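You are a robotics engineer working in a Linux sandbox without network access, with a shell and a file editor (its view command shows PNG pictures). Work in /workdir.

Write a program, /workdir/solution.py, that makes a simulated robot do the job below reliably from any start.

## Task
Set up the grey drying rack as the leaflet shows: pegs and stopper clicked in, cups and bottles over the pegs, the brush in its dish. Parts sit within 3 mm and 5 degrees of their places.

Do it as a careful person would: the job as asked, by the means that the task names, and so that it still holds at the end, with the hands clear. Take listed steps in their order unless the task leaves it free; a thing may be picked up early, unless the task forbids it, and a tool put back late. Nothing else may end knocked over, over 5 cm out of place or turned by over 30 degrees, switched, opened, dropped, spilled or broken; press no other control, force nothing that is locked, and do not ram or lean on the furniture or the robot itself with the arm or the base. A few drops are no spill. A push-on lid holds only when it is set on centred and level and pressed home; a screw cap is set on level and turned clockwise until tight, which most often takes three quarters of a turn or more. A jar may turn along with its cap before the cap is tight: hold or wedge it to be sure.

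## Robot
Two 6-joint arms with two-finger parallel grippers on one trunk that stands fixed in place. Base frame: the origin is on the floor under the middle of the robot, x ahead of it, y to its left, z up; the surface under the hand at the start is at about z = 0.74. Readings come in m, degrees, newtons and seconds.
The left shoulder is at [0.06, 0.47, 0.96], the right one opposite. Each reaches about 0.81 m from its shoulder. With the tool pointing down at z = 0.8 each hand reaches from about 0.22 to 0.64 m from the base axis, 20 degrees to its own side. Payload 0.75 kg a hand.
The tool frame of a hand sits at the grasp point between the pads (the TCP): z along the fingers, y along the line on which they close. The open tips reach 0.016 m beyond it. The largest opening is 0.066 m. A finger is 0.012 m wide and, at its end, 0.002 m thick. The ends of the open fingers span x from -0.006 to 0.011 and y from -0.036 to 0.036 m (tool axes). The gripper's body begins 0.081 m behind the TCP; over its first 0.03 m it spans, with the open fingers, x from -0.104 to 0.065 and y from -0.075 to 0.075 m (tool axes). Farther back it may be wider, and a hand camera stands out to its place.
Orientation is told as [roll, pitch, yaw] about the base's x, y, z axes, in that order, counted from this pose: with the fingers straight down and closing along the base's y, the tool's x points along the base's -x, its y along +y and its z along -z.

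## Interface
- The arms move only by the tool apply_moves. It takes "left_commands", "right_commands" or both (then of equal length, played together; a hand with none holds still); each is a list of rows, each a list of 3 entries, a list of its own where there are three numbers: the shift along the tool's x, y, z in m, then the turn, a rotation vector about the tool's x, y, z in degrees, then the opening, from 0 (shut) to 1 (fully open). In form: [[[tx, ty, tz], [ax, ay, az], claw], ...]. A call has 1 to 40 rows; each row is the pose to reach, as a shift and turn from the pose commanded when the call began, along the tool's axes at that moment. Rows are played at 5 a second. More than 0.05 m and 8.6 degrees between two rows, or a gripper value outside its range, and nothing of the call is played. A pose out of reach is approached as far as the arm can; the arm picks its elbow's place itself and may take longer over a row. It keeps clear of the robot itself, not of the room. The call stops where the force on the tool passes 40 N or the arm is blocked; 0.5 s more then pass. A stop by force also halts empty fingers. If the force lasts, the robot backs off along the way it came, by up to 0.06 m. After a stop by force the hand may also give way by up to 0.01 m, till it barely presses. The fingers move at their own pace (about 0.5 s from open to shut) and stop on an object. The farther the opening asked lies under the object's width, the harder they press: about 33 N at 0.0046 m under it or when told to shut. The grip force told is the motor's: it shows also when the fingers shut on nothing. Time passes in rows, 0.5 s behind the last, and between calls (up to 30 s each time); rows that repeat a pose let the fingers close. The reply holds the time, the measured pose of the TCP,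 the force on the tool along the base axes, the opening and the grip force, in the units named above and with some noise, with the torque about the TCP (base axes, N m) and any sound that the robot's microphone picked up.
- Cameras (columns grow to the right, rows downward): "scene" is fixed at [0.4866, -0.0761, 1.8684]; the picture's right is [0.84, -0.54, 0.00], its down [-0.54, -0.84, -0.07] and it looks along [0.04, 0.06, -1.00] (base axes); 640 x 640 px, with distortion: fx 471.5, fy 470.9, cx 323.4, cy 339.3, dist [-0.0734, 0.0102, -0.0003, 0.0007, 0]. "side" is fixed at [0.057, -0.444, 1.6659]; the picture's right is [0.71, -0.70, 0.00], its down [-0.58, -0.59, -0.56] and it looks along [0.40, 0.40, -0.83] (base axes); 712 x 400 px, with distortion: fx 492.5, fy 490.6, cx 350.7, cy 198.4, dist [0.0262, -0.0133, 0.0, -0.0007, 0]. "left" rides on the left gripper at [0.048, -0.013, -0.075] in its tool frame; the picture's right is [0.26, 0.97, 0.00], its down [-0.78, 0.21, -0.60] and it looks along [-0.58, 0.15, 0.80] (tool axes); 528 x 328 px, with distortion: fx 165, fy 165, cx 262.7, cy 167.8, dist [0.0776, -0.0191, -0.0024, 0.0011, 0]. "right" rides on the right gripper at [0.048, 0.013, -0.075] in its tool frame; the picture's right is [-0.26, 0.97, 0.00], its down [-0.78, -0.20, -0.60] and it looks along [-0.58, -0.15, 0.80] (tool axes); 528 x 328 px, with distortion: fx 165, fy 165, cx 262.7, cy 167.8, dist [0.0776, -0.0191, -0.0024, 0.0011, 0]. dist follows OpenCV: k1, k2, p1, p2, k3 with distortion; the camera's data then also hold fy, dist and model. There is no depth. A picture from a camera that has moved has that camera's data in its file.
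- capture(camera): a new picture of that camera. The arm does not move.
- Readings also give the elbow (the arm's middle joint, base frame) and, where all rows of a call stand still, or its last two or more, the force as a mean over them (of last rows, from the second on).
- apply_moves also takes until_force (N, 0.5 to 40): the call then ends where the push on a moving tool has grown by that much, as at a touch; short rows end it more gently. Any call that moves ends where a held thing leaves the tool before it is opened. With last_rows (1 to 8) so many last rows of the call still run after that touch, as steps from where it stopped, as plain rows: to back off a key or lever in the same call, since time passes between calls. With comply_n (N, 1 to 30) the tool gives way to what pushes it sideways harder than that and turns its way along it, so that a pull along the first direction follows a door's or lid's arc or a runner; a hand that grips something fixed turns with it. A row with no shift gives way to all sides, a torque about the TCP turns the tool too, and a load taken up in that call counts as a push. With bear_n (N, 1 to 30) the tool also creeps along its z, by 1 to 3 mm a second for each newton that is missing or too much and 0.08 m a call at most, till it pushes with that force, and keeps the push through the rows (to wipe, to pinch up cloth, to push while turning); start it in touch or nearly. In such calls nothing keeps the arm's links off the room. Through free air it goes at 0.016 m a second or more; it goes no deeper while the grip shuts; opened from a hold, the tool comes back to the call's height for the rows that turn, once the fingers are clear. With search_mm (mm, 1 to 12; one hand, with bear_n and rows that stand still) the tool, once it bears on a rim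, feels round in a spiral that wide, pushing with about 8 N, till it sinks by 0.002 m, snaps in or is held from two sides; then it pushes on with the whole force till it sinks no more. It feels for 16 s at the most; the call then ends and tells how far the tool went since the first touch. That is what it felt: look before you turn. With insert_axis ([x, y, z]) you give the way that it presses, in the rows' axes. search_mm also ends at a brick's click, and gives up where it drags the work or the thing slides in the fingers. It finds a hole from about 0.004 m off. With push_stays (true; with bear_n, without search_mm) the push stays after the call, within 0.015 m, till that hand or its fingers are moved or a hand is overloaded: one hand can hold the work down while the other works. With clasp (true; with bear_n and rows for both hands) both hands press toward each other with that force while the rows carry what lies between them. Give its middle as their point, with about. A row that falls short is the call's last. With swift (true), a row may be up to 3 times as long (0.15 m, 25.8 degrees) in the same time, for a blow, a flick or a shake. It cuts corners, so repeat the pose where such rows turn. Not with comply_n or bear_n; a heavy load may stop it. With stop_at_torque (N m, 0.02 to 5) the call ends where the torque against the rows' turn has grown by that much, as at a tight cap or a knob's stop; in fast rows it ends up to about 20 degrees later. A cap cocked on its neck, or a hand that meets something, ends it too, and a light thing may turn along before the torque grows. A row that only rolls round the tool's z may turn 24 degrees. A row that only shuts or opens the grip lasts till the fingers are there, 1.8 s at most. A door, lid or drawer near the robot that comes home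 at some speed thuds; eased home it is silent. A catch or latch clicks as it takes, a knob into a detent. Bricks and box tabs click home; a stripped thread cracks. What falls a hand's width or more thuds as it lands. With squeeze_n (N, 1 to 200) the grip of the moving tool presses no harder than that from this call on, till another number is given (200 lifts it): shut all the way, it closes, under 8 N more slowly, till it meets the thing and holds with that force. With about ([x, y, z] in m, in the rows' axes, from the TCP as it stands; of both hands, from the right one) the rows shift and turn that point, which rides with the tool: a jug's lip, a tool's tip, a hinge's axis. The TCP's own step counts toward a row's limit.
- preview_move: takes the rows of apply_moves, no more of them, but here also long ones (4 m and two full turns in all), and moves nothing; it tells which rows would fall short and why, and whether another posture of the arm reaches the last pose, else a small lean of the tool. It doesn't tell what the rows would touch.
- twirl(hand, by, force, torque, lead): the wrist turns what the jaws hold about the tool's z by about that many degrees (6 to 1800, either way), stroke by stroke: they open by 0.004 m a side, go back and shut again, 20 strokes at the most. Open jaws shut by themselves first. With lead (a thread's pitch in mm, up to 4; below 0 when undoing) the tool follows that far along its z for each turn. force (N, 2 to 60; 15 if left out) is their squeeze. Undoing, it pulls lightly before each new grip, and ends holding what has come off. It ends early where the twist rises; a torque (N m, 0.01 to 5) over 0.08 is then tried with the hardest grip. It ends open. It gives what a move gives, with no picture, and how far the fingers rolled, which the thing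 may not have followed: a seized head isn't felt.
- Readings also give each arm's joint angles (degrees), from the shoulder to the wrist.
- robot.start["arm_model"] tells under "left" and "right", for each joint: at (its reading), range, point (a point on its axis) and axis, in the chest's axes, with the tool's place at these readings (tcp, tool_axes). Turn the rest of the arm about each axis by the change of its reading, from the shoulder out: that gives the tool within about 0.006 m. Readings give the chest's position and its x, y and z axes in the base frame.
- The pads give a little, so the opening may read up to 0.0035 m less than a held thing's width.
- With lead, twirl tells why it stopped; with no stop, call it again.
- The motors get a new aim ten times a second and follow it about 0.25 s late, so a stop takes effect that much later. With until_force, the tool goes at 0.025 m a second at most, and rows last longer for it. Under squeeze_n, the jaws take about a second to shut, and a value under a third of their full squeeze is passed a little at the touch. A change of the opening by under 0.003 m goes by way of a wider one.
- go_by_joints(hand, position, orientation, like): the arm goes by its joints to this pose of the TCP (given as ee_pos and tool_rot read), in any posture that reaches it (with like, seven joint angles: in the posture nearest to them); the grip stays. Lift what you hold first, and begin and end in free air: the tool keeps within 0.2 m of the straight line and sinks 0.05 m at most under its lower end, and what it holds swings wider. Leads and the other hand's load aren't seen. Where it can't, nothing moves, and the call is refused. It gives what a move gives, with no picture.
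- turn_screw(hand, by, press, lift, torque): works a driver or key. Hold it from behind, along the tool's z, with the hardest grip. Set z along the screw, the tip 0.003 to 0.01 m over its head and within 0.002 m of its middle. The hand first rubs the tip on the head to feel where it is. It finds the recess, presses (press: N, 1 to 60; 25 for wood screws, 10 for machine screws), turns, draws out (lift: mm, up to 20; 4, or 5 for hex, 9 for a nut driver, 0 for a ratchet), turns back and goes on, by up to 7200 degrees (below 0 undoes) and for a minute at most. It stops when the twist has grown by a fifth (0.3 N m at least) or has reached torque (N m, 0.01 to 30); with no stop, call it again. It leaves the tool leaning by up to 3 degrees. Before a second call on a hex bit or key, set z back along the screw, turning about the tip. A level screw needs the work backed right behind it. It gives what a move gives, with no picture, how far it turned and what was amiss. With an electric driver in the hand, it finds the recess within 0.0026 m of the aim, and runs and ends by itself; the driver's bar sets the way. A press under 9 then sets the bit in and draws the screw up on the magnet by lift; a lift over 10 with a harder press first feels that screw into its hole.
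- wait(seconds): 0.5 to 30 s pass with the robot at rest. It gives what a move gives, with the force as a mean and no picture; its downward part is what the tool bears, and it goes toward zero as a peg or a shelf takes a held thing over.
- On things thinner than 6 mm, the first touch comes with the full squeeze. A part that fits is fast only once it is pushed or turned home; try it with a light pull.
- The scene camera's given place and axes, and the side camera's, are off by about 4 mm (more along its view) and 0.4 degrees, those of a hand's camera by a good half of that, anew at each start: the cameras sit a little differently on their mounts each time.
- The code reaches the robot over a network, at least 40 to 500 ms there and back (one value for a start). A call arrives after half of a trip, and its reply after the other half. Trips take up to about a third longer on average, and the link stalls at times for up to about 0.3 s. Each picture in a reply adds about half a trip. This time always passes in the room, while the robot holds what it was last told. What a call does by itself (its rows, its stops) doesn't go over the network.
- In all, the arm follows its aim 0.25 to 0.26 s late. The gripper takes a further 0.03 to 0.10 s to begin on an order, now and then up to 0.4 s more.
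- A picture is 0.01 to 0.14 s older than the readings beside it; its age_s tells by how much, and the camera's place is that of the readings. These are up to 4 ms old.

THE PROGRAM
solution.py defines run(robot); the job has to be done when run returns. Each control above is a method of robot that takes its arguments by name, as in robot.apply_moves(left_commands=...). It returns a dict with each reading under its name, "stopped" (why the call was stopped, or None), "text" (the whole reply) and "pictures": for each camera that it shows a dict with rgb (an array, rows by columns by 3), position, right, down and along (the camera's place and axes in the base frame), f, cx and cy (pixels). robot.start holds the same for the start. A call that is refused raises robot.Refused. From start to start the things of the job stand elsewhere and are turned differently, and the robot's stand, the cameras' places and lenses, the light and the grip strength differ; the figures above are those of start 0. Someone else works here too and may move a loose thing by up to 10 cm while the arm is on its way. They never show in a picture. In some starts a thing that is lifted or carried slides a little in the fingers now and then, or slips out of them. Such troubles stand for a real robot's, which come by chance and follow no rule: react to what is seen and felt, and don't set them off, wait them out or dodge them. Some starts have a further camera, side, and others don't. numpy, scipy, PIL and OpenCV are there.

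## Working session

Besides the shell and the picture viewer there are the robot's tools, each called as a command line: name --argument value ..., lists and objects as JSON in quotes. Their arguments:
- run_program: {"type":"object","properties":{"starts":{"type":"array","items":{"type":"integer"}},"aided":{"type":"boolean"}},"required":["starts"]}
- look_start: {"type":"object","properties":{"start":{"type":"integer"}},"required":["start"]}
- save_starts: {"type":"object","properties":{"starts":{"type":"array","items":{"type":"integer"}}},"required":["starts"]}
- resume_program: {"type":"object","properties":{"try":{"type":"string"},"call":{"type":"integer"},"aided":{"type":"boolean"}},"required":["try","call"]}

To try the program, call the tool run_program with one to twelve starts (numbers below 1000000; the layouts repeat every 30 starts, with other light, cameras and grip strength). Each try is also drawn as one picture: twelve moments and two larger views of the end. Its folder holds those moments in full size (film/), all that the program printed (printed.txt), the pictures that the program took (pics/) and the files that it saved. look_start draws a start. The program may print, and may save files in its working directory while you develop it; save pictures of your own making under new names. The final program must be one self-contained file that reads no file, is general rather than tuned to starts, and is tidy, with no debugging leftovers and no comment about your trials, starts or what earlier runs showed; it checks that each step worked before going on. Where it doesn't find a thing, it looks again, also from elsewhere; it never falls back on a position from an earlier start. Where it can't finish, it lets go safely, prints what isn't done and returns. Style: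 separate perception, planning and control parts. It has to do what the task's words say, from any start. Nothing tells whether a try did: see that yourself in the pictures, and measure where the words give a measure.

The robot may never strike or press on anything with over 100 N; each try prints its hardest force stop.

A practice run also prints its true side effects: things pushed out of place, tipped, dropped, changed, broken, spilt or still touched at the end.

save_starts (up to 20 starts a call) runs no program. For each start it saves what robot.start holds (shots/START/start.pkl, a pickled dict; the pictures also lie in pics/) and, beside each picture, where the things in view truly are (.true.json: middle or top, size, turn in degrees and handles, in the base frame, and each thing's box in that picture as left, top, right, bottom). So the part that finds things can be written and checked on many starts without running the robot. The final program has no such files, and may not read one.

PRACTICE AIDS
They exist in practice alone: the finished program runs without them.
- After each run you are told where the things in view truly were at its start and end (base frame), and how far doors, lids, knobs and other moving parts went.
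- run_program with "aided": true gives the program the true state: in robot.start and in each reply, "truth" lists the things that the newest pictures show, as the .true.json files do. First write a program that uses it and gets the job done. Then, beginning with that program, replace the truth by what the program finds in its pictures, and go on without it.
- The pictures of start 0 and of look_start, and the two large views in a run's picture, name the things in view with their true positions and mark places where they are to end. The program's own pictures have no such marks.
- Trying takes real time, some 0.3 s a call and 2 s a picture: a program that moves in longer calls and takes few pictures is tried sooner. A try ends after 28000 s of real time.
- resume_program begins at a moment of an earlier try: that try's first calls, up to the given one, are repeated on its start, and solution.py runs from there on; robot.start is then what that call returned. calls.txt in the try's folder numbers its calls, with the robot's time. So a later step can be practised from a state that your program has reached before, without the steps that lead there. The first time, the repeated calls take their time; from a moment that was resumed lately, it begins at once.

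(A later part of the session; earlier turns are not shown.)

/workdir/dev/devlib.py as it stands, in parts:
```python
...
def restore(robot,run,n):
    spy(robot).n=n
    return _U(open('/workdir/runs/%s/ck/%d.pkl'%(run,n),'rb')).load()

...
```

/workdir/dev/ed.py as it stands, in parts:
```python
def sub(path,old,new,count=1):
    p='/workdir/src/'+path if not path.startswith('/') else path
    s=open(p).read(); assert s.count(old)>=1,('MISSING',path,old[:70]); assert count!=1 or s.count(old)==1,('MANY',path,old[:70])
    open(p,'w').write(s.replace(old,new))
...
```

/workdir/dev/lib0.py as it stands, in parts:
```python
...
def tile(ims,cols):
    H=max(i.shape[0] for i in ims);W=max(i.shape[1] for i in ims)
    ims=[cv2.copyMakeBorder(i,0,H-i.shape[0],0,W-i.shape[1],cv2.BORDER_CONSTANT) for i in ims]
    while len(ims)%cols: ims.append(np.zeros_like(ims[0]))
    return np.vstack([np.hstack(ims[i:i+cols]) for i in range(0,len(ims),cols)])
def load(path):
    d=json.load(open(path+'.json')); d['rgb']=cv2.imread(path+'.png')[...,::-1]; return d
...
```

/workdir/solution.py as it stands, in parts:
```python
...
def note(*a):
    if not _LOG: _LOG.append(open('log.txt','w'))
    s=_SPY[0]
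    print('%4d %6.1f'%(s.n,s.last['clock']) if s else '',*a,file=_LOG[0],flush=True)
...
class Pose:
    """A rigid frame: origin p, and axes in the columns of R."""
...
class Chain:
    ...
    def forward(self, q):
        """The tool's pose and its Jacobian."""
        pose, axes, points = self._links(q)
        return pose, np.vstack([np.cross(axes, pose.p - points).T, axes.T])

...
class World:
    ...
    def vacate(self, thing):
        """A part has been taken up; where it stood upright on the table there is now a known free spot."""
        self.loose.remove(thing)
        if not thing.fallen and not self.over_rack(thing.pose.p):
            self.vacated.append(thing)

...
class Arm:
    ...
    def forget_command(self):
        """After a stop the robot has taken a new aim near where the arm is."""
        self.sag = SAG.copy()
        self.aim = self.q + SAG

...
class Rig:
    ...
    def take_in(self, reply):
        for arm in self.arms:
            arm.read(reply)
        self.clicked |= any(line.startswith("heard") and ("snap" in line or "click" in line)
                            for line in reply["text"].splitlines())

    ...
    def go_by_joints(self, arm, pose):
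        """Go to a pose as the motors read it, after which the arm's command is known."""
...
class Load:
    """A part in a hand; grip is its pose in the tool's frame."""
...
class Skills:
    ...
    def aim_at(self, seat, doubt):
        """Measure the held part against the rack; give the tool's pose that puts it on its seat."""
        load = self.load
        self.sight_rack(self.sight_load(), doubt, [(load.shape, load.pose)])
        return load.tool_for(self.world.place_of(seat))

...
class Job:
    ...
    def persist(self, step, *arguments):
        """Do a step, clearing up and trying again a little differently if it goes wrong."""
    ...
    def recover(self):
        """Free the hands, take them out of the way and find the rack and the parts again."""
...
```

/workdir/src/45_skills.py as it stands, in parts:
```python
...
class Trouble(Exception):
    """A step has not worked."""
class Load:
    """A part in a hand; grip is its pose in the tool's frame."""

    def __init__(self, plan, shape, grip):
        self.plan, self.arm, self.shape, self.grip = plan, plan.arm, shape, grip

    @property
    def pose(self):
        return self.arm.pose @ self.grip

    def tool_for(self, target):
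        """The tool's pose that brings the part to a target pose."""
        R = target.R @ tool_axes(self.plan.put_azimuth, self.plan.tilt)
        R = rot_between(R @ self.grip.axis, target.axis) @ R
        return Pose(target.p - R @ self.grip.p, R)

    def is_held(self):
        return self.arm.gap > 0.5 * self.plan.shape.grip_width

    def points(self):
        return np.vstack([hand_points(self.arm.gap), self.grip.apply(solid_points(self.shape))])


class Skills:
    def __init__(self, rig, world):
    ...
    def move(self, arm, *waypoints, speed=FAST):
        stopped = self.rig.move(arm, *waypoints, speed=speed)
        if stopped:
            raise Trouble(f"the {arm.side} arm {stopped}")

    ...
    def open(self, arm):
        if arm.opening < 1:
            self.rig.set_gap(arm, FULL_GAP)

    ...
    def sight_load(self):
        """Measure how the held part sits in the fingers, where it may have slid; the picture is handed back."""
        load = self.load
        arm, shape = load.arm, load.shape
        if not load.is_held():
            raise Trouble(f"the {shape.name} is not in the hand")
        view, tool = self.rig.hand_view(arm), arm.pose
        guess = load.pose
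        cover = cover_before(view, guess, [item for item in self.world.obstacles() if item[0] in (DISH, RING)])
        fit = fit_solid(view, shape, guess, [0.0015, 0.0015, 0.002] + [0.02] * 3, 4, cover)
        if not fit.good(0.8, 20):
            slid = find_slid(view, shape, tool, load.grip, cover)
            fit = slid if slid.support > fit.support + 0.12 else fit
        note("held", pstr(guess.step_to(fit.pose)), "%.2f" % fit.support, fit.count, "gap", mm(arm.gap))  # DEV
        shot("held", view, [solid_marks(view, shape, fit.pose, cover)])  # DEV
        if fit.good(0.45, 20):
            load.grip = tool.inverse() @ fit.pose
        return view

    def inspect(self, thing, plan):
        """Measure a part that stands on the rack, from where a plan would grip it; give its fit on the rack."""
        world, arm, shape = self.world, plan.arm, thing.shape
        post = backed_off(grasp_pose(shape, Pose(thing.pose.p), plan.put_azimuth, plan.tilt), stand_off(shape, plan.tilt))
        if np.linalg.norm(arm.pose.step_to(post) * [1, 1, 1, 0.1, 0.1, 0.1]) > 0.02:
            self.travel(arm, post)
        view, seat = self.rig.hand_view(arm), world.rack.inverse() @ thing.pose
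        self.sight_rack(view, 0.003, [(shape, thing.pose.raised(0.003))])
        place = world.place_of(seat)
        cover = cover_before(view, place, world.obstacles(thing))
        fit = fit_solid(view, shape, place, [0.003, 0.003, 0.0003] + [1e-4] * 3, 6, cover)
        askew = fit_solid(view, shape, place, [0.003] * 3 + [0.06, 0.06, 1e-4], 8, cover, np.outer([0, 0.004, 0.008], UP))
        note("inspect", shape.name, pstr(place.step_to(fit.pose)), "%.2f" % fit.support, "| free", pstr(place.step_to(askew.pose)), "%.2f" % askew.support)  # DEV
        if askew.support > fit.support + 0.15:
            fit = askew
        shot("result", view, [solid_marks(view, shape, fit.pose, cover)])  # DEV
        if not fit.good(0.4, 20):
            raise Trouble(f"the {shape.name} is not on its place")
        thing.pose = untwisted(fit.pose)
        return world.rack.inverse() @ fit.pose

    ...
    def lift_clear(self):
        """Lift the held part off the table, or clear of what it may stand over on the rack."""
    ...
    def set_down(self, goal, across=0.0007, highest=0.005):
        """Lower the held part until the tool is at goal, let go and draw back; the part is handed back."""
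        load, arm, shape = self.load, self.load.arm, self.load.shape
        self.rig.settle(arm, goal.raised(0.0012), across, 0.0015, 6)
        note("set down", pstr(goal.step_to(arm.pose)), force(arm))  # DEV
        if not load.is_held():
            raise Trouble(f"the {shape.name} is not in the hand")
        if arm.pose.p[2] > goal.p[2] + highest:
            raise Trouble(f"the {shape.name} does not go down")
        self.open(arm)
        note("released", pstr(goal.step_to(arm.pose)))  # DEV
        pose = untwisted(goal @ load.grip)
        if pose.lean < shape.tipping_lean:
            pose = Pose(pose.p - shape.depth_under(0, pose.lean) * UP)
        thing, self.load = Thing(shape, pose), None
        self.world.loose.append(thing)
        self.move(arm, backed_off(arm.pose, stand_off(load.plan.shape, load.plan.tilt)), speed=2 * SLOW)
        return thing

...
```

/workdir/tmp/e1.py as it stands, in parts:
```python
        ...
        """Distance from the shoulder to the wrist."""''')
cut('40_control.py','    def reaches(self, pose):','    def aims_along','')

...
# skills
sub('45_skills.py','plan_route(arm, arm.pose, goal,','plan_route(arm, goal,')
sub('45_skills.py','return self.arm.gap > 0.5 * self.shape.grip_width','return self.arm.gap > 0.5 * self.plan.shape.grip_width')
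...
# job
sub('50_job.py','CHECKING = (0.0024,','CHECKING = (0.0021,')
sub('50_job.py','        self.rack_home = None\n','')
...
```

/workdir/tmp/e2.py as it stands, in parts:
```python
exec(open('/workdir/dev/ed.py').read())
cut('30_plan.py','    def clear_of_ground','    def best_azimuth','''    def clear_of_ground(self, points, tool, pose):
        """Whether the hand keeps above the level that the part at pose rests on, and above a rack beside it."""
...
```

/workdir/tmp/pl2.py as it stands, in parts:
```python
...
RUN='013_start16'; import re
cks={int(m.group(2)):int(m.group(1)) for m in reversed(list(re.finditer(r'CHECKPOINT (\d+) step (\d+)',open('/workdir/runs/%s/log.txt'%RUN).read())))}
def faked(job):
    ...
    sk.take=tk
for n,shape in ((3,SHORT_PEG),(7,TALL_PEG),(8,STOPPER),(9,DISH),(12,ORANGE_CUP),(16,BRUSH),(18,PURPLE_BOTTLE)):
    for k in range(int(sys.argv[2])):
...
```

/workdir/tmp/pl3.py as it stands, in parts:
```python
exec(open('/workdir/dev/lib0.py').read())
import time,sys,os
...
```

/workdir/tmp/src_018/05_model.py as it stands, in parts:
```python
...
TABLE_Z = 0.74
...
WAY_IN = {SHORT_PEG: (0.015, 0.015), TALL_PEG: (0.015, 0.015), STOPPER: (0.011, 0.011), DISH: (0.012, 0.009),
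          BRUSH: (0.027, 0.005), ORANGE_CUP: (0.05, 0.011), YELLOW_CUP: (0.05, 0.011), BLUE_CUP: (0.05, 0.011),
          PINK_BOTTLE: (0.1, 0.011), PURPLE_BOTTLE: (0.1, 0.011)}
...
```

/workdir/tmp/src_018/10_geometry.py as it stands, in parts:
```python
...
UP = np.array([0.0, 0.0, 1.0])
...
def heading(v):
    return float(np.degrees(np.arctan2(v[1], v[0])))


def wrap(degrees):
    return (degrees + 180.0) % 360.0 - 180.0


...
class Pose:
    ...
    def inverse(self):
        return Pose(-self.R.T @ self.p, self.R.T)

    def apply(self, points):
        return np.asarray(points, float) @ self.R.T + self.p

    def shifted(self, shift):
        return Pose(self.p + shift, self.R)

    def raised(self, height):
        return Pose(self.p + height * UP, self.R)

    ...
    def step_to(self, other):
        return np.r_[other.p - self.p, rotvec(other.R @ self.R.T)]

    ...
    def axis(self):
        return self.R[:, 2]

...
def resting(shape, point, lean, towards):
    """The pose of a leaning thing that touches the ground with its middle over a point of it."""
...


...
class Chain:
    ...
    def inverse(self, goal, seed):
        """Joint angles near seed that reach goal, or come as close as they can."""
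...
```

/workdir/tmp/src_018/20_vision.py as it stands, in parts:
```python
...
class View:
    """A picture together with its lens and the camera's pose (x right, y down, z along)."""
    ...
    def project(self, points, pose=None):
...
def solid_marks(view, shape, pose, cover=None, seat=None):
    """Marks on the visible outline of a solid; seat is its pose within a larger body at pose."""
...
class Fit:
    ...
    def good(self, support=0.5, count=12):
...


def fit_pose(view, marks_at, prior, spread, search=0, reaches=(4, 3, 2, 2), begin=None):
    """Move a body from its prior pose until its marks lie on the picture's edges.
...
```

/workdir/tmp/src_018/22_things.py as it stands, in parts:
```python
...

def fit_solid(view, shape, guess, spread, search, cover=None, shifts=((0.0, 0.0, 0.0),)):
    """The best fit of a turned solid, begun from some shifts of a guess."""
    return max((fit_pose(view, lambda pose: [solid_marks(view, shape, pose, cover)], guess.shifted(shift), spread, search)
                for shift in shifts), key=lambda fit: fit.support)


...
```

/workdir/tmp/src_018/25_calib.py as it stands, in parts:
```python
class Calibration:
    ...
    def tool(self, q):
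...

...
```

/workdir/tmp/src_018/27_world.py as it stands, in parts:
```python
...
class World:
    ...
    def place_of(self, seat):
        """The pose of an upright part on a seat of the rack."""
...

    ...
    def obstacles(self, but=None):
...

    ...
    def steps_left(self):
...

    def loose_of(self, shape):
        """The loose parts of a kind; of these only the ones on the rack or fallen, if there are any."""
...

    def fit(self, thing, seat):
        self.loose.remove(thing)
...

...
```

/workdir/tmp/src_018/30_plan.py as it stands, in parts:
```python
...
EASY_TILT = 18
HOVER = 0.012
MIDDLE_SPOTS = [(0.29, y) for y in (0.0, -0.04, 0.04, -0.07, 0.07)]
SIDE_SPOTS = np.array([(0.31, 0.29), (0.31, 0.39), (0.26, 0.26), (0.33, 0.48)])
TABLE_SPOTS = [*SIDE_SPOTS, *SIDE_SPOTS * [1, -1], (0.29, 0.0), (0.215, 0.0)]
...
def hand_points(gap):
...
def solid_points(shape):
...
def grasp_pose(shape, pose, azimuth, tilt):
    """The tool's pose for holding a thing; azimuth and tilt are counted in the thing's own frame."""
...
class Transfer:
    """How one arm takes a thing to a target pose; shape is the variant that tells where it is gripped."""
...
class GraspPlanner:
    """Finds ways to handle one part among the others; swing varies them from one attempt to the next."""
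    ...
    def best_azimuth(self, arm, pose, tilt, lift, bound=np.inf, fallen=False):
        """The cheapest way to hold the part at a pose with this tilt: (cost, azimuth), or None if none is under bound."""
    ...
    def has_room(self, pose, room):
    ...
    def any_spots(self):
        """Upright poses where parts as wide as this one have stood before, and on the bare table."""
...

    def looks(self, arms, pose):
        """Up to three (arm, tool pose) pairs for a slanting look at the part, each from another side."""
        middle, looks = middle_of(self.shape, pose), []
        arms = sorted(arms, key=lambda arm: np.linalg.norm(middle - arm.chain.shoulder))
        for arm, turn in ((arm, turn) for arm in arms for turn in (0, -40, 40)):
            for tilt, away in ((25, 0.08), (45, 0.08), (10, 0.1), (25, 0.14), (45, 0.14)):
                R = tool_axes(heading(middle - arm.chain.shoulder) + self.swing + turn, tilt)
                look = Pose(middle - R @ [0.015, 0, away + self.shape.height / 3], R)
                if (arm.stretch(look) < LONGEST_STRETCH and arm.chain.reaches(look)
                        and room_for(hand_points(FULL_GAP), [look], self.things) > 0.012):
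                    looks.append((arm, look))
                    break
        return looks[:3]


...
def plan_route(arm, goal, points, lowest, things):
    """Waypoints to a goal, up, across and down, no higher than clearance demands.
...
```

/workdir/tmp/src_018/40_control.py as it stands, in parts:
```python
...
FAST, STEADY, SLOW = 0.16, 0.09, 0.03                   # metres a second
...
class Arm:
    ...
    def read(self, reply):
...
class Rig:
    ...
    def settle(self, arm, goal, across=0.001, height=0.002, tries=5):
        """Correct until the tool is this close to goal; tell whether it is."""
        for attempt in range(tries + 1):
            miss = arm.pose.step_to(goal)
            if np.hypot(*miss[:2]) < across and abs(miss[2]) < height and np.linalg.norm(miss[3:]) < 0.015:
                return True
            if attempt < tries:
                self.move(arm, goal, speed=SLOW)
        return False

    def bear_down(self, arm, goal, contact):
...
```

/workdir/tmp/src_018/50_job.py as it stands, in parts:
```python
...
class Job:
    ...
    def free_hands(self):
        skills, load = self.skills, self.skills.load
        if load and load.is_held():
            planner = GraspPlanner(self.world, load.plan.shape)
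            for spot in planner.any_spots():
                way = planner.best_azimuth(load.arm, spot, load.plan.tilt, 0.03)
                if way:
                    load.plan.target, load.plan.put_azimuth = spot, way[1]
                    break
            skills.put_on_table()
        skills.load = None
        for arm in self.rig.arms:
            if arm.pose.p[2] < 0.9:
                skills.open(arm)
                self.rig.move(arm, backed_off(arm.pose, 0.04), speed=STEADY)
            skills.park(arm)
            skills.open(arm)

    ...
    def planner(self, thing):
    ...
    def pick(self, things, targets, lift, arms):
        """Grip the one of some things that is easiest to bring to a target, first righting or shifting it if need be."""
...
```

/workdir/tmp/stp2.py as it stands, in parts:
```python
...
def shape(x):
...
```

```bash
cd /workdir; python - <<'EOF'
exec(open('dev/ed.py').read())
sub('45_skills.py','''            fit = slid if slid.support > fit.support + 0.12 else fit
''','''            fit = slid if slid.good(max(fit.support + 0.12, 0.6), 20) else fit
''')
sub('45_skills.py','''            load.grip = tool.inverse() @ fit.pose
        return view
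''','''            load.grip = tool.inverse() @ fit.pose
        if abs(wrap(load.tilt - load.plan.tilt)) > 12:
            load.plan.tilt = load.tilt
            raise Trouble(f"the {shape.name} has swivelled in the fingers")
        return view
''')
sub('45_skills.py','''    def tool_for(self, target):''','''    @property
    def tilt(self):
        return heading(-self.grip.axis[[2, 0]])

    def tool_for(self, target):''')
sub('45_skills.py','''    def points(self):
        return np.vstack([hand_points(self.arm.gap), self.grip.apply(solid_points(self.shape))])
''','''    def points(self):
        """Points on the hand and on the part, both where it is and where it may slide to."""
        part = self.grip.apply(solid_points(self.shape))
        return np.vstack([hand_points(self.arm.gap), part, part - LONGEST_SLIDE * self.arm.pose.R[2]])
''')
sub('30_plan.py','''HOVER = 0.012
''','''HOVER = 0.012
LONGEST_SLIDE = 0.02
''')
sub('30_plan.py','''    def looks(self, arms, pose):''','''    def putting_down(self, arm, tilt):
        """A Transfer that frees a hand which holds the part with some tilt, leaving it upright if that can be."""
        for lean in (0, self.shape.tipping_lean / 2, self.shape.lying_lean):
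            for spot, turn in ((spot, turn) for spot in self.any_spots() for turn in (0, 180)):
                target = resting(self.shape, spot.p, lean, heading(spot.p - arm.chain.shoulder) + turn)
                way = self.has_room(target, 0.012) and self.best_azimuth(arm, target, tilt, 0.03)
                if way:
                    return Transfer(arm, self.shape, tilt, way[1], way[1], target)
        return None

    def looks(self, arms, pose):''')
sub('50_job.py','''            planner = GraspPlanner(self.world, load.plan.shape)
            for spot in planner.any_spots():
                way = planner.best_azimuth(load.arm, spot, load.plan.tilt, 0.03)
                if way:
                    load.plan.target, load.plan.put_azimuth = spot, way[1]
                    break
''','''            load.plan = GraspPlanner(self.world, load.plan.shape).putting_down(load.arm, load.plan.tilt) or load.plan
''')
sub('40_control.py','''        """Correct until the tool is this close to goal; tell whether it is."""
        for attempt in range(tries + 1):
            miss = arm.pose.step_to(goal)
            if np.hypot(*miss[:2]) < across and abs(miss[2]) < height and np.linalg.norm(miss[3:]) < 0.015:
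                return True
            if attempt < tries:
                self.move(arm, goal, speed=SLOW)
        return False
''','''        """Correct until the tool is this close to goal, asking a little less if the arm keeps hunting round it."""
        for attempt in range(tries):
            miss = arm.pose.step_to(goal) / (1 + 0.25 * max(attempt - 2, 0))
            if np.hypot(*miss[:2]) < across and abs(miss[2]) < height and np.linalg.norm(miss[3:]) < 0.015:
                return
            self.move(arm, goal, speed=SLOW)
''')
sub('45_skills.py','across, 0.0015, 6)','across, 0.0015, 8)')
sub('22_things.py','''def fit_solid(view, shape, guess, spread, search, cover=None, shifts=((0.0, 0.0, 0.0),)):
    """The best fit of a turned solid, begun from some shifts of a guess."""
    return max((fit_pose(view, lambda pose: [solid_marks(view, shape, pose, cover)], guess.shifted(shift), spread, search)
                for shift in shifts), key=lambda fit: fit.support)
''','''def fit_solid(view, shape, guess, spread, search, cover=None):
    return fit_pose(view, lambda pose: [solid_marks(view, shape, pose, cover)], guess, spread, search)
''')
sub('45_skills.py','''        askew = fit_solid(view, shape, place, [0.003] * 3 + [0.06, 0.06, 1e-4], 8, cover, np.outer([0, 0.004, 0.008], UP))
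''','''        askew = max((fit_solid(view, shape, place.raised(height), [0.003] * 3 + [0.06, 0.06, 1e-4], 8, cover)
                     for height in (0, 0.004, 0.008)), key=lambda fit: fit.support)
''')
EOF
grep -n "settle(" src/*.py | grep -v "^src/40" | grep -E "if |= " ; grep -n "fit_solid(" src/*.py | cut -c1-170
cat > tmp/h2.py <<'EOF'
exec(open('/workdir/tmp/pl2.py').read().split('for n,shape in')[0])
# normal carries: how high do they cross, and does putting down work for any swivel?
for n in (0,6,8,9,10,12,15,16,17,18):
    job=restore(RUN,cks[n]); w=job.world; faked(job); sk=job.skills; shape,seat=w.steps_left()[0]; place=w.place_of(seat)
    import io,contextlib
    with contextlib.redirect_stdout(io.StringIO()): plan=job.pick(w.loose_of(shape),[place],WAY_IN[shape][0]+HOVER,job.rig.arms)
    sk.lift_clear(); load=sk.load; arm=load.arm; goal=load.tool_for(place).raised(WAY_IN[shape][0]+HOVER); out=[]
    for LONGEST_SLIDE in (0,0.02):
        r=plan_route(arm,goal,load.points(),TABLE_Z+0.035,w.obstacles()); out.append(round(1000*(max((p@load.grip).p[2] for p in r)-TABLE_Z)))
    P=GraspPlanner(w,plan.shape)
    print(shape.name,plan.tilt,round(load.tilt),out,{t:(lambda p:p and round(p.target.lean))(P.putting_down(arm,t)) for t in (-60,-30,-10,50,70,90,120)})
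EOF
python tmp/h2.py 1
```

```text
src/22_things.py:64:def fit_solid(view, shape, guess, spread, search, cover=None):
src/23_scene.py:37:    return fit_solid(view, shape, guess, [doubt, doubt, height] + [0.1 if guess.lean > 1 else 1e-4] * 3, search, cover)
src/23_scene.py:118:    fits = [fit_solid(view, shape, pose, [0.003] * 3 + [0.08] * 3, 6, cover)
src/23_scene.py:120:    fits = [fit_solid(view, shape, fit.pose, [0.002] * 3 + [0.05] * 3, 0, cover) for fit in fits]
src/45_skills.py:221:        fit = fit_solid(view, shape, guess, [0.0015, 0.0015, 0.002] + [0.02] * 3, 4, cover)
src/45_skills.py:244:        fit = fit_solid(view, shape, place, [0.003, 0.003, 0.0003] + [1e-4] * 3, 6, cover)
src/45_skills.py:245:        askew = max((fit_solid(view, shape, place.raised(height), [0.003] * 3 + [0.06, 0.06, 1e-4], 8, cover)
short peg 35 36 [50, 70] {-60: None, -30: 23, -10: 0, 50: 0, 70: 23, 90: None, 120: 108}
tall peg 20 21 [125, 145] {-60: 96, -30: None, -10: 0, 50: 0, 70: None, 90: 96, 120: 96}
stopper 25 26 [140, 160] {-60: 90, -30: 21, -10: 0, 50: 0, 70: 21, 90: 90, 120: 90}
dish 5 5 [37, 70] {-60: None, -30: 34, -10: 0, 50: 0, 70: 34, 90: 90, 120: None}
yellow cup 30 30 [80, 100] {-60: None, -30: 24, -10: 0, 50: 0, 70: 24, 90: 93, 120: None}
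orange cup 20 21 [80, 100] {-60: None, -30: 24, -10: 0, 50: 0, 70: 24, 90: 93, 120: 93}
blue cup 20 21 [80, 100] {-60: 93, -30: 24, -10: 0, 50: 0, 70: 24, 90: 93, 120: 93}
brush 15 15 [57, 85] {-60: 91, -30: 18, -10: 0, 50: 0, 70: 18, 90: 91, 120: 91}
pink bottle 50 51 [170, 190] {-60: 90, -30: None, -10: 0, 50: 0, 70: None, 90: 90, 120: 90}
purple bottle 30 31 [140, 145] {-60: 90, -30: None, -10: 0, 50: 0, 70: None, 90: 90, 120: 90}
```

```bash
cd /workdir; python - <<'EOF'
exec(open('dev/ed.py').read())
sub('30_plan.py','''        for lean in (0, self.shape.tipping_lean / 2, self.shape.lying_lean):
            for spot, turn in ((spot, turn) for spot in self.any_spots() for turn in (0, 180)):
''','''        for lean in (0, self.shape.tipping_lean / 2, self.shape.lying_lean, 60):
            for turn, spot in ((turn, spot) for turn in (0, 180, -45, 45) for spot in self.any_spots()):
''')
EOF
cat dev/build.py; cat > tmp/swivel.py <<'EOF'
_go_on=Job.go_on
def go_on(self):
    rig,sk,w=self.rig,self.skills,self.world; arm=rig.right; shape,seat=w.steps_left()[0]
    thing=min(w.loose_of(shape),key=lambda t:t.pose.p[0]); w.vacate(thing)
    _SPY[0].n=393; rig.take_in(_SPY[0].start); arm.forget_command(); arm.opening=0.0
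    rig.go_by_joints(arm,arm.chain.forward(arm.q)[0].raised(0.005))
    sk.load=Load(Transfer(arm,shape,30,49,62,w.place_of(seat)),shape,grasp_pose(shape,Pose(),49,30).inverse())
    try: sk.aim_at(seat,0.004)
    except Trouble as t:
        note('TROUBLE',t); self.recover()
    for _ in range(3): self.persist(self.fit_part,*w.steps_left()[0])
Job.go_on=go_on
EOF
python dev/build.py dev tmp/swivel.py 018_start110@383; tail -30 solution.py | head -20
```

```text
import glob,sys,re
# build.py final | build.py dev [extra.py]
mode=sys.argv[1]
parts=[open(f).read().rstrip('\n')+'\n' for f in sorted(glob.glob('/workdir/src/*.py'))]
if mode=='final':
    out='\n\n'.join(parts); out='\n'.join(l for l in out.split('\n') if not l.endswith('# DEV'))
    out=re.sub(r'\n{4,}','\n\n\n',out)
else:
    out='\n\n'.join(parts[:1]+[open('/workdir/dev/devlib.py').read()]+parts[1:]+[open(f).read() if f.endswith('.py') else 'RESUME=(%r,%s)'%tuple(f.split('@')) for f in sys.argv[2:]])
compile(out,'solution.py','exec'); open('/workdir/solution.py','w').write(out); print(out.count('\n'),'lines')
2368 lines
            self.assemble()


def run(robot):
    robot = spy(robot)  # DEV
    job = Job(robot)
    job = resumed(job)  # DEV
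    try:
        job.do()
    except Trouble as trouble:
        job.recover()
        print(f"Stopped, because {trouble}.")
        print("Not done:", ", ".join(shape.name for shape, _ in job.world.steps_left()) or "taking the hands away")


_go_on=Job.go_on
def go_on(self):
    rig,sk,w=self.rig,self.skills,self.world; arm=rig.right; shape,seat=w.steps_left()[0]
    thing=min(w.loose_of(shape),key=lambda t:t.pose.p[0]); w.vacate(thing)
    _SPY[0].n=393; rig.take_in(_SPY[0].start); arm.forget_command(); arm.opening=0.0
```

resume_program --try "018_start110" --call 393

```text
start 110: the program ran to its end; ended at 1021 s after 138 calls; force stops 0; side effects: none; picture: runs/019_start110/film.png
truly, at the start (base frame, m): grey drying rack middle [0.529, 0.006, 0.753], turned -86.0 degrees; yellow espresso cup middle [0.435, -0.339, 0.772], turned -95.0 degrees; blue espresso cup middle [0.427, -0.422, 0.772], turned -95.0 degrees; orange espresso cup middle [0.443, -0.257, 0.772], turned -95.0 degrees; orange espresso cup middle [0.528, -0.265, 0.772], turned -95.0 degrees; yellow espresso cup middle [0.521, -0.347, 0.772], turned -95.0 degrees; blue espresso cup middle [0.513, -0.43, 0.772], turned -95.0 degrees; pink drinking bottle middle [0.636, -0.418, 0.814], turned -95.0 degrees; purple drinking bottle middle [0.648, -0.299, 0.814], turned -95.0 degrees; white brush dish middle [0.59, 0.257, 0.756], turned -90.0 degrees; round pot brush middle [0.585, 0.402, 0.777], turned -90.0 degrees; short white peg middle [0.435, 0.41, 0.766], turned -90.0 degrees; short white peg middle [0.435, 0.332, 0.766], turned -90.0 degrees; short white peg middle [0.435, 0.254, 0.766], turned -90.0 degrees; short white peg middle [0.507, 0.41, 0.766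], turned -90.0 degrees; short white peg middle [0.507, 0.332, 0.766], turned -90.0 degrees
truly, at the end (base frame, m): grey drying rack middle [0.395, 0.006, 0.753], turned -86.0 degrees; yellow espresso cup middle [0.386, 0.125, 0.782], turned -81.0 degrees; blue espresso cup middle [0.39, 0.044, 0.782], turned -43.0 degrees; orange espresso cup middle [0.395, -0.039, 0.782], turned -96.0 degrees; orange espresso cup middle [0.589, -0.276, 0.772], turned -98.0 degrees; yellow espresso cup middle [0.521, -0.347, 0.772], turned -95.0 degrees; blue espresso cup middle [0.513, -0.43, 0.772], turned -95.0 degrees; pink drinking bottle middle [0.636, -0.418, 0.814], turned -95.0 degrees; purple drinking bottle middle [0.648, -0.299, 0.814], turned -95.0 degrees; white brush dish middle [0.478, -0.105, 0.766], turned -154.0 degrees; round pot brush middle [0.329, -0.481, 0.773], turned 146.0 degrees; short white peg middle [0.396, -0.038, 0.776], turned -137.0 degrees; short white peg middle [0.315, -0.044, 0.776], turned -132.0 degrees; short white peg middle [0.391, 0.044, 0.776], turned -109.0 degrees; short white peg middle [0.309, 0.038, 0.776], turned -141.0 degrees; short white peg middle [0.386, 0.125, 0.776], turned -114.0 degrees
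Trying again, because the right arm has stopped (stopped in row 8 (right hand): the held thing left the tool; the commanded pose is now the measured one).
```

```bash
cd /workdir; grep -vE "rack seen|located|at grasp|released" runs/019_start110/log.txt | cut -c1-140 | awk 'NR<=14 || /CARRY|TROUBLE|gap .* exp|RESULT|PLAN/'; python - <<'EOF'
exec(open('/workdir/dev/lib0.py').read())
ims=[]
for f in sorted(glob.glob('runs/019_start110/pics/*scene.json'),key=lambda f:int(f.split('/')[-1].split('_')[0])):
    if 'true' in f: continue
    f=f[:-5]; v=View(load(f)); u=v.project([0.45,-0.25,0.76]).astype(int); im=cv2.imread(f+'.png')[u[1]-110:u[1]+110,u[0]-110:u[0]+110].copy()
    cv2.putText(im,f.split('/')[-1][:3],(5,20),0,0.6,(0,255,255),2); ims.append(im)
cv2.imwrite('/workdir/tmp/v.png',tile(ims,7))
EOF
```

```text
 395  751.7 held [-20.4 -37.1  -1.1] [-47.5  25.7  -0.5] 0.97 108 gap 48.2
 395  751.7 TROUBLE the yellow cup has swivelled in the fingers
 398  761.2 held [-0.   0.4 -0.6] [-0.2  0.4 -0.3] 0.96 108 gap 48.2
 399  764.0 set down [-0.2  0.5  2.3] [-0.1 -0.1  0.1] [0.5, -0.2, 3.2]
 407  779.3 take yellow cup [ 1.4  2.8 -0.7] [ 0.1  2.4 -2. ] 1.00 112
 407  779.3 or [ 409.4 -354.6  770.8] lean 92 to 20 rating 0.97 support 1.00
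 409  783.3 take yellow cup [ 0.4 -0.2 -0.1] [-0.2  0.6  0.2] 1.00 111
 409  783.3 or [ 409.7 -354.6  771.2] lean 93 to 20 rating 1.00 support 1.00
 409  783.3 CARRY yellow cup [ 409.7 -354.8  770.8] lean 93 to 20 right 80 -15 -15 [ 423.5 -335.5  755.1] lean 24 cost 6.6
 411  788.9 take yellow cup [-0.6  0.   0.7] [-0.3  0.8 -0.1] 0.99 129
 414  794.9 take yellow cup [0.1 0.4 0.2] [ 1.6  0.5 -0.2] 0.99 183
 416  798.7 gap 49.6 expected 50.5 [ 0.6 -0.6 -0.2] [ 0.3 -0.3 -0.2]
 419  805.8 held [ 0.5 -0.1 -0.3] [ 0.3  0.  -0.1] 0.86 137 gap 49.4
 420  808.7 set down [0.4 0.2 2.5] [ 0.3 -0.1 -0. ] [-4.8, -4.5, 5.1]
 422  812.7 PLAN yellow cup [ 423.5 -335.5  744. ] right 30 -10 62 cost 1.5
 429  825.0 gap 51.1 expected 50.5 [1.5 0.2 0.7] [ 0.4 -0.3 -0.3]
 441  846.3 RESULT yellow cup [ 0.7 -1.5  0. ] lean 0.3
 447  856.0 gap 51.0 expected 50.5 [-0.3  0.9 -1.4] [ 0.2 -0.1  0.2]
 453  863.4 RESULT yellow cup [0.2 0.  0.1] lean 0.2
 454  863.4 PLAN blue cup [ 426.2 -423.3  744. ] right 20 7 57 cost 0.0
 464  884.4 gap 50.5 expected 50.5 [0.4 0.4 0.7] [ 0.2 -0.1  0.3]
 466  888.7 TROUBLE the right arm has stopped (stopped in row 8 (right hand): the held thing left the tool; the commanded pose is now the me
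 471  895.1 PLAN blue cup [ 423.3 -421.3  744. ] right 20 8 57 cost 0.0
 479  910.7 gap 50.5 expected 50.5 [0.5 0.  1. ] [0.  0.  0.1]
 490  930.6 RESULT blue cup [-0.5  0.5  0.1] lean 0.1
 491  930.6 PLAN orange cup [ 491.3 -189.8  740. ] right 25 3 52 cost 0.7
 497  944.7 CARRY orange cup [ 513.1 -198.2  766.6] lean 92 to 153 right 70 -15 0 [ 423.5 -335.5  755.1] lean 24 cost 14.8
 506  968.3 gap 50.3 expected 50.5 [0.3 2.8 3.3] [ 0.5 -0.4  0.4]
 513  989.0 PLAN orange cup [ 423.5 -335.5  744. ] right 20 20 52 cost 0.0
 519 1000.5 gap 50.7 expected 50.5 [2.3 0.2 0.8] [ 0.2 -0.5 -0.4]
 531 1020.4 RESULT orange cup [-0.8 -0.5 -0. ] lean 0.2
```

View /workdir/tmp/v.png

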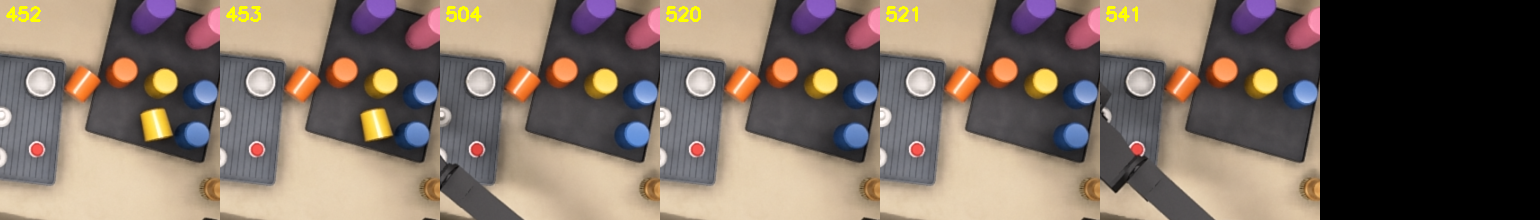

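```bash
cd /workdir; ls; wc -l src/*.py; cat dev/build.py; cat dev/names.py; cat dev/judge.py
```

```text
dev
pics
runs
shots
solution.py
src
start0
tmp
    13 src/00_head.py
   107 src/05_model.py
   203 src/10_geometry.py
   299 src/20_vision.py
   100 src/22_things.py
   179 src/23_scene.py
    69 src/25_calib.py
   107 src/27_world.py
   291 src/30_plan.py
   184 src/40_control.py
   423 src/45_skills.py
   246 src/50_job.py
  2221 total
import glob,sys,re
# build.py final | build.py dev [extra.py]
mode=sys.argv[1]
parts=[open(f).read().rstrip('\n')+'\n' for f in sorted(glob.glob('/workdir/src/*.py'))]
if mode=='final':
    out='\n\n'.join(parts); out='\n'.join(l for l in out.split('\n') if not l.endswith('# DEV'))
    out=re.sub(r'\n{4,}','\n\n\n',out)
else:
    out='\n\n'.join(parts[:1]+[open('/workdir/dev/devlib.py').read()]+parts[1:]+[open(f).read() if f.endswith('.py') else 'RESUME=(%r,%s)'%tuple(f.split('@')) for f in sys.argv[2:]])
compile(out,'solution.py','exec'); open('/workdir/solution.py','w').write(out); print(out.count('\n'),'lines')
import ast,builtins,sys,symtable,re
src=open('/workdir/solution.py').read()
top=symtable.symtable(src,'s','exec'); g={s.get_name() for s in top.get_symbols() if s.is_assigned() or s.is_imported() or s.is_namespace()}
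def walk(t):
    for s in t.get_symbols():
        if s.is_referenced() and s.is_global() and s.get_name() not in g and not hasattr(builtins,s.get_name()): print('undefined',s.get_name(),'in',t.get_name())
    for c in t.get_children(): walk(c)
walk(top)
tree=ast.parse(src)
defs={n.name for n in ast.walk(tree) if isinstance(n,(ast.FunctionDef,ast.ClassDef))}|g
for d in sorted(defs):
    if len(re.findall(r'\b%s\b'%d,src))<2 and not d.startswith('__'): print('unused',d)
stored={n.attr for n in ast.walk(tree) if isinstance(n,ast.Attribute) and isinstance(n.ctx,ast.Store)}|defs|{t.id for c in ast.walk(tree) if isinstance(c,ast.ClassDef) for a in c.body if isinstance(a,ast.Assign) for t in a.targets if isinstance(t,ast.Name)}
own=('self','rig','world','skills','arm','load','plan','view','thing','fit','shape','job')
for n in ast.walk(tree):
    if isinstance(n,ast.Attribute):
        b=n.value; nm=b.id if isinstance(b,ast.Name) else b.attr if isinstance(b,ast.Attribute) else ''
        if nm in own and n.attr not in stored: print('attr?',nm,n.attr,n.lineno)
print('long lines',[i+1 for i,l in enumerate(src.split('\n')) if len(l)>130][:20])
"""stdin: per line: start rx ry ryaw | 10 things (x y in mm) | pegs (x y)"""
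import sys,numpy as np
from scipy.optimize import least_squares
np.set_printoptions(precision=1,suppress=True,linewidth=200)
ST=np.array([[-85,120],[-85,38],[-85,-44],[-3,120],[-3,38],[-3,-44],[81,115],[81,15]],float)
SE=np.vstack([ST[[3,4,5,0,1,2,6,7]],[[74,-115],[74,-115]]]); ALL=[]
for l in sys.stdin:
    if not l.strip(): continue
    a,b,c=[np.array(x.split(),float) for x in l.split('|')]; b=b.reshape(-1,2); c=c.reshape(-1,2)
    loc=lambda p,x:(p-x[:2])@np.array([[np.cos(x[2]),-np.sin(x[2])],[np.sin(x[2]),np.cos(x[2])]])
    x0=np.r_[a[1:3],np.radians(a[3]+90)]; k=[np.argmin(np.linalg.norm(ST-p,axis=1)) for p in loc(c,x0)]
    x=least_squares(lambda x:np.r_[(loc(c,x)-ST[k]).ravel(),x[:2]-x0[:2]],x0).x
    e=loc(b,x)-SE; d=np.linalg.norm(e,axis=1); ALL.append(e)
    print(int(a[0]),'max %.1f'%d.max(),d,'pegs %.1f'%np.linalg.norm(loc(c,x)-ST[k],axis=1).max(),'brush',e[9])
print('mean',np.mean(ALL,0).T,'\nsd',np.std(ALL,0).T)
```

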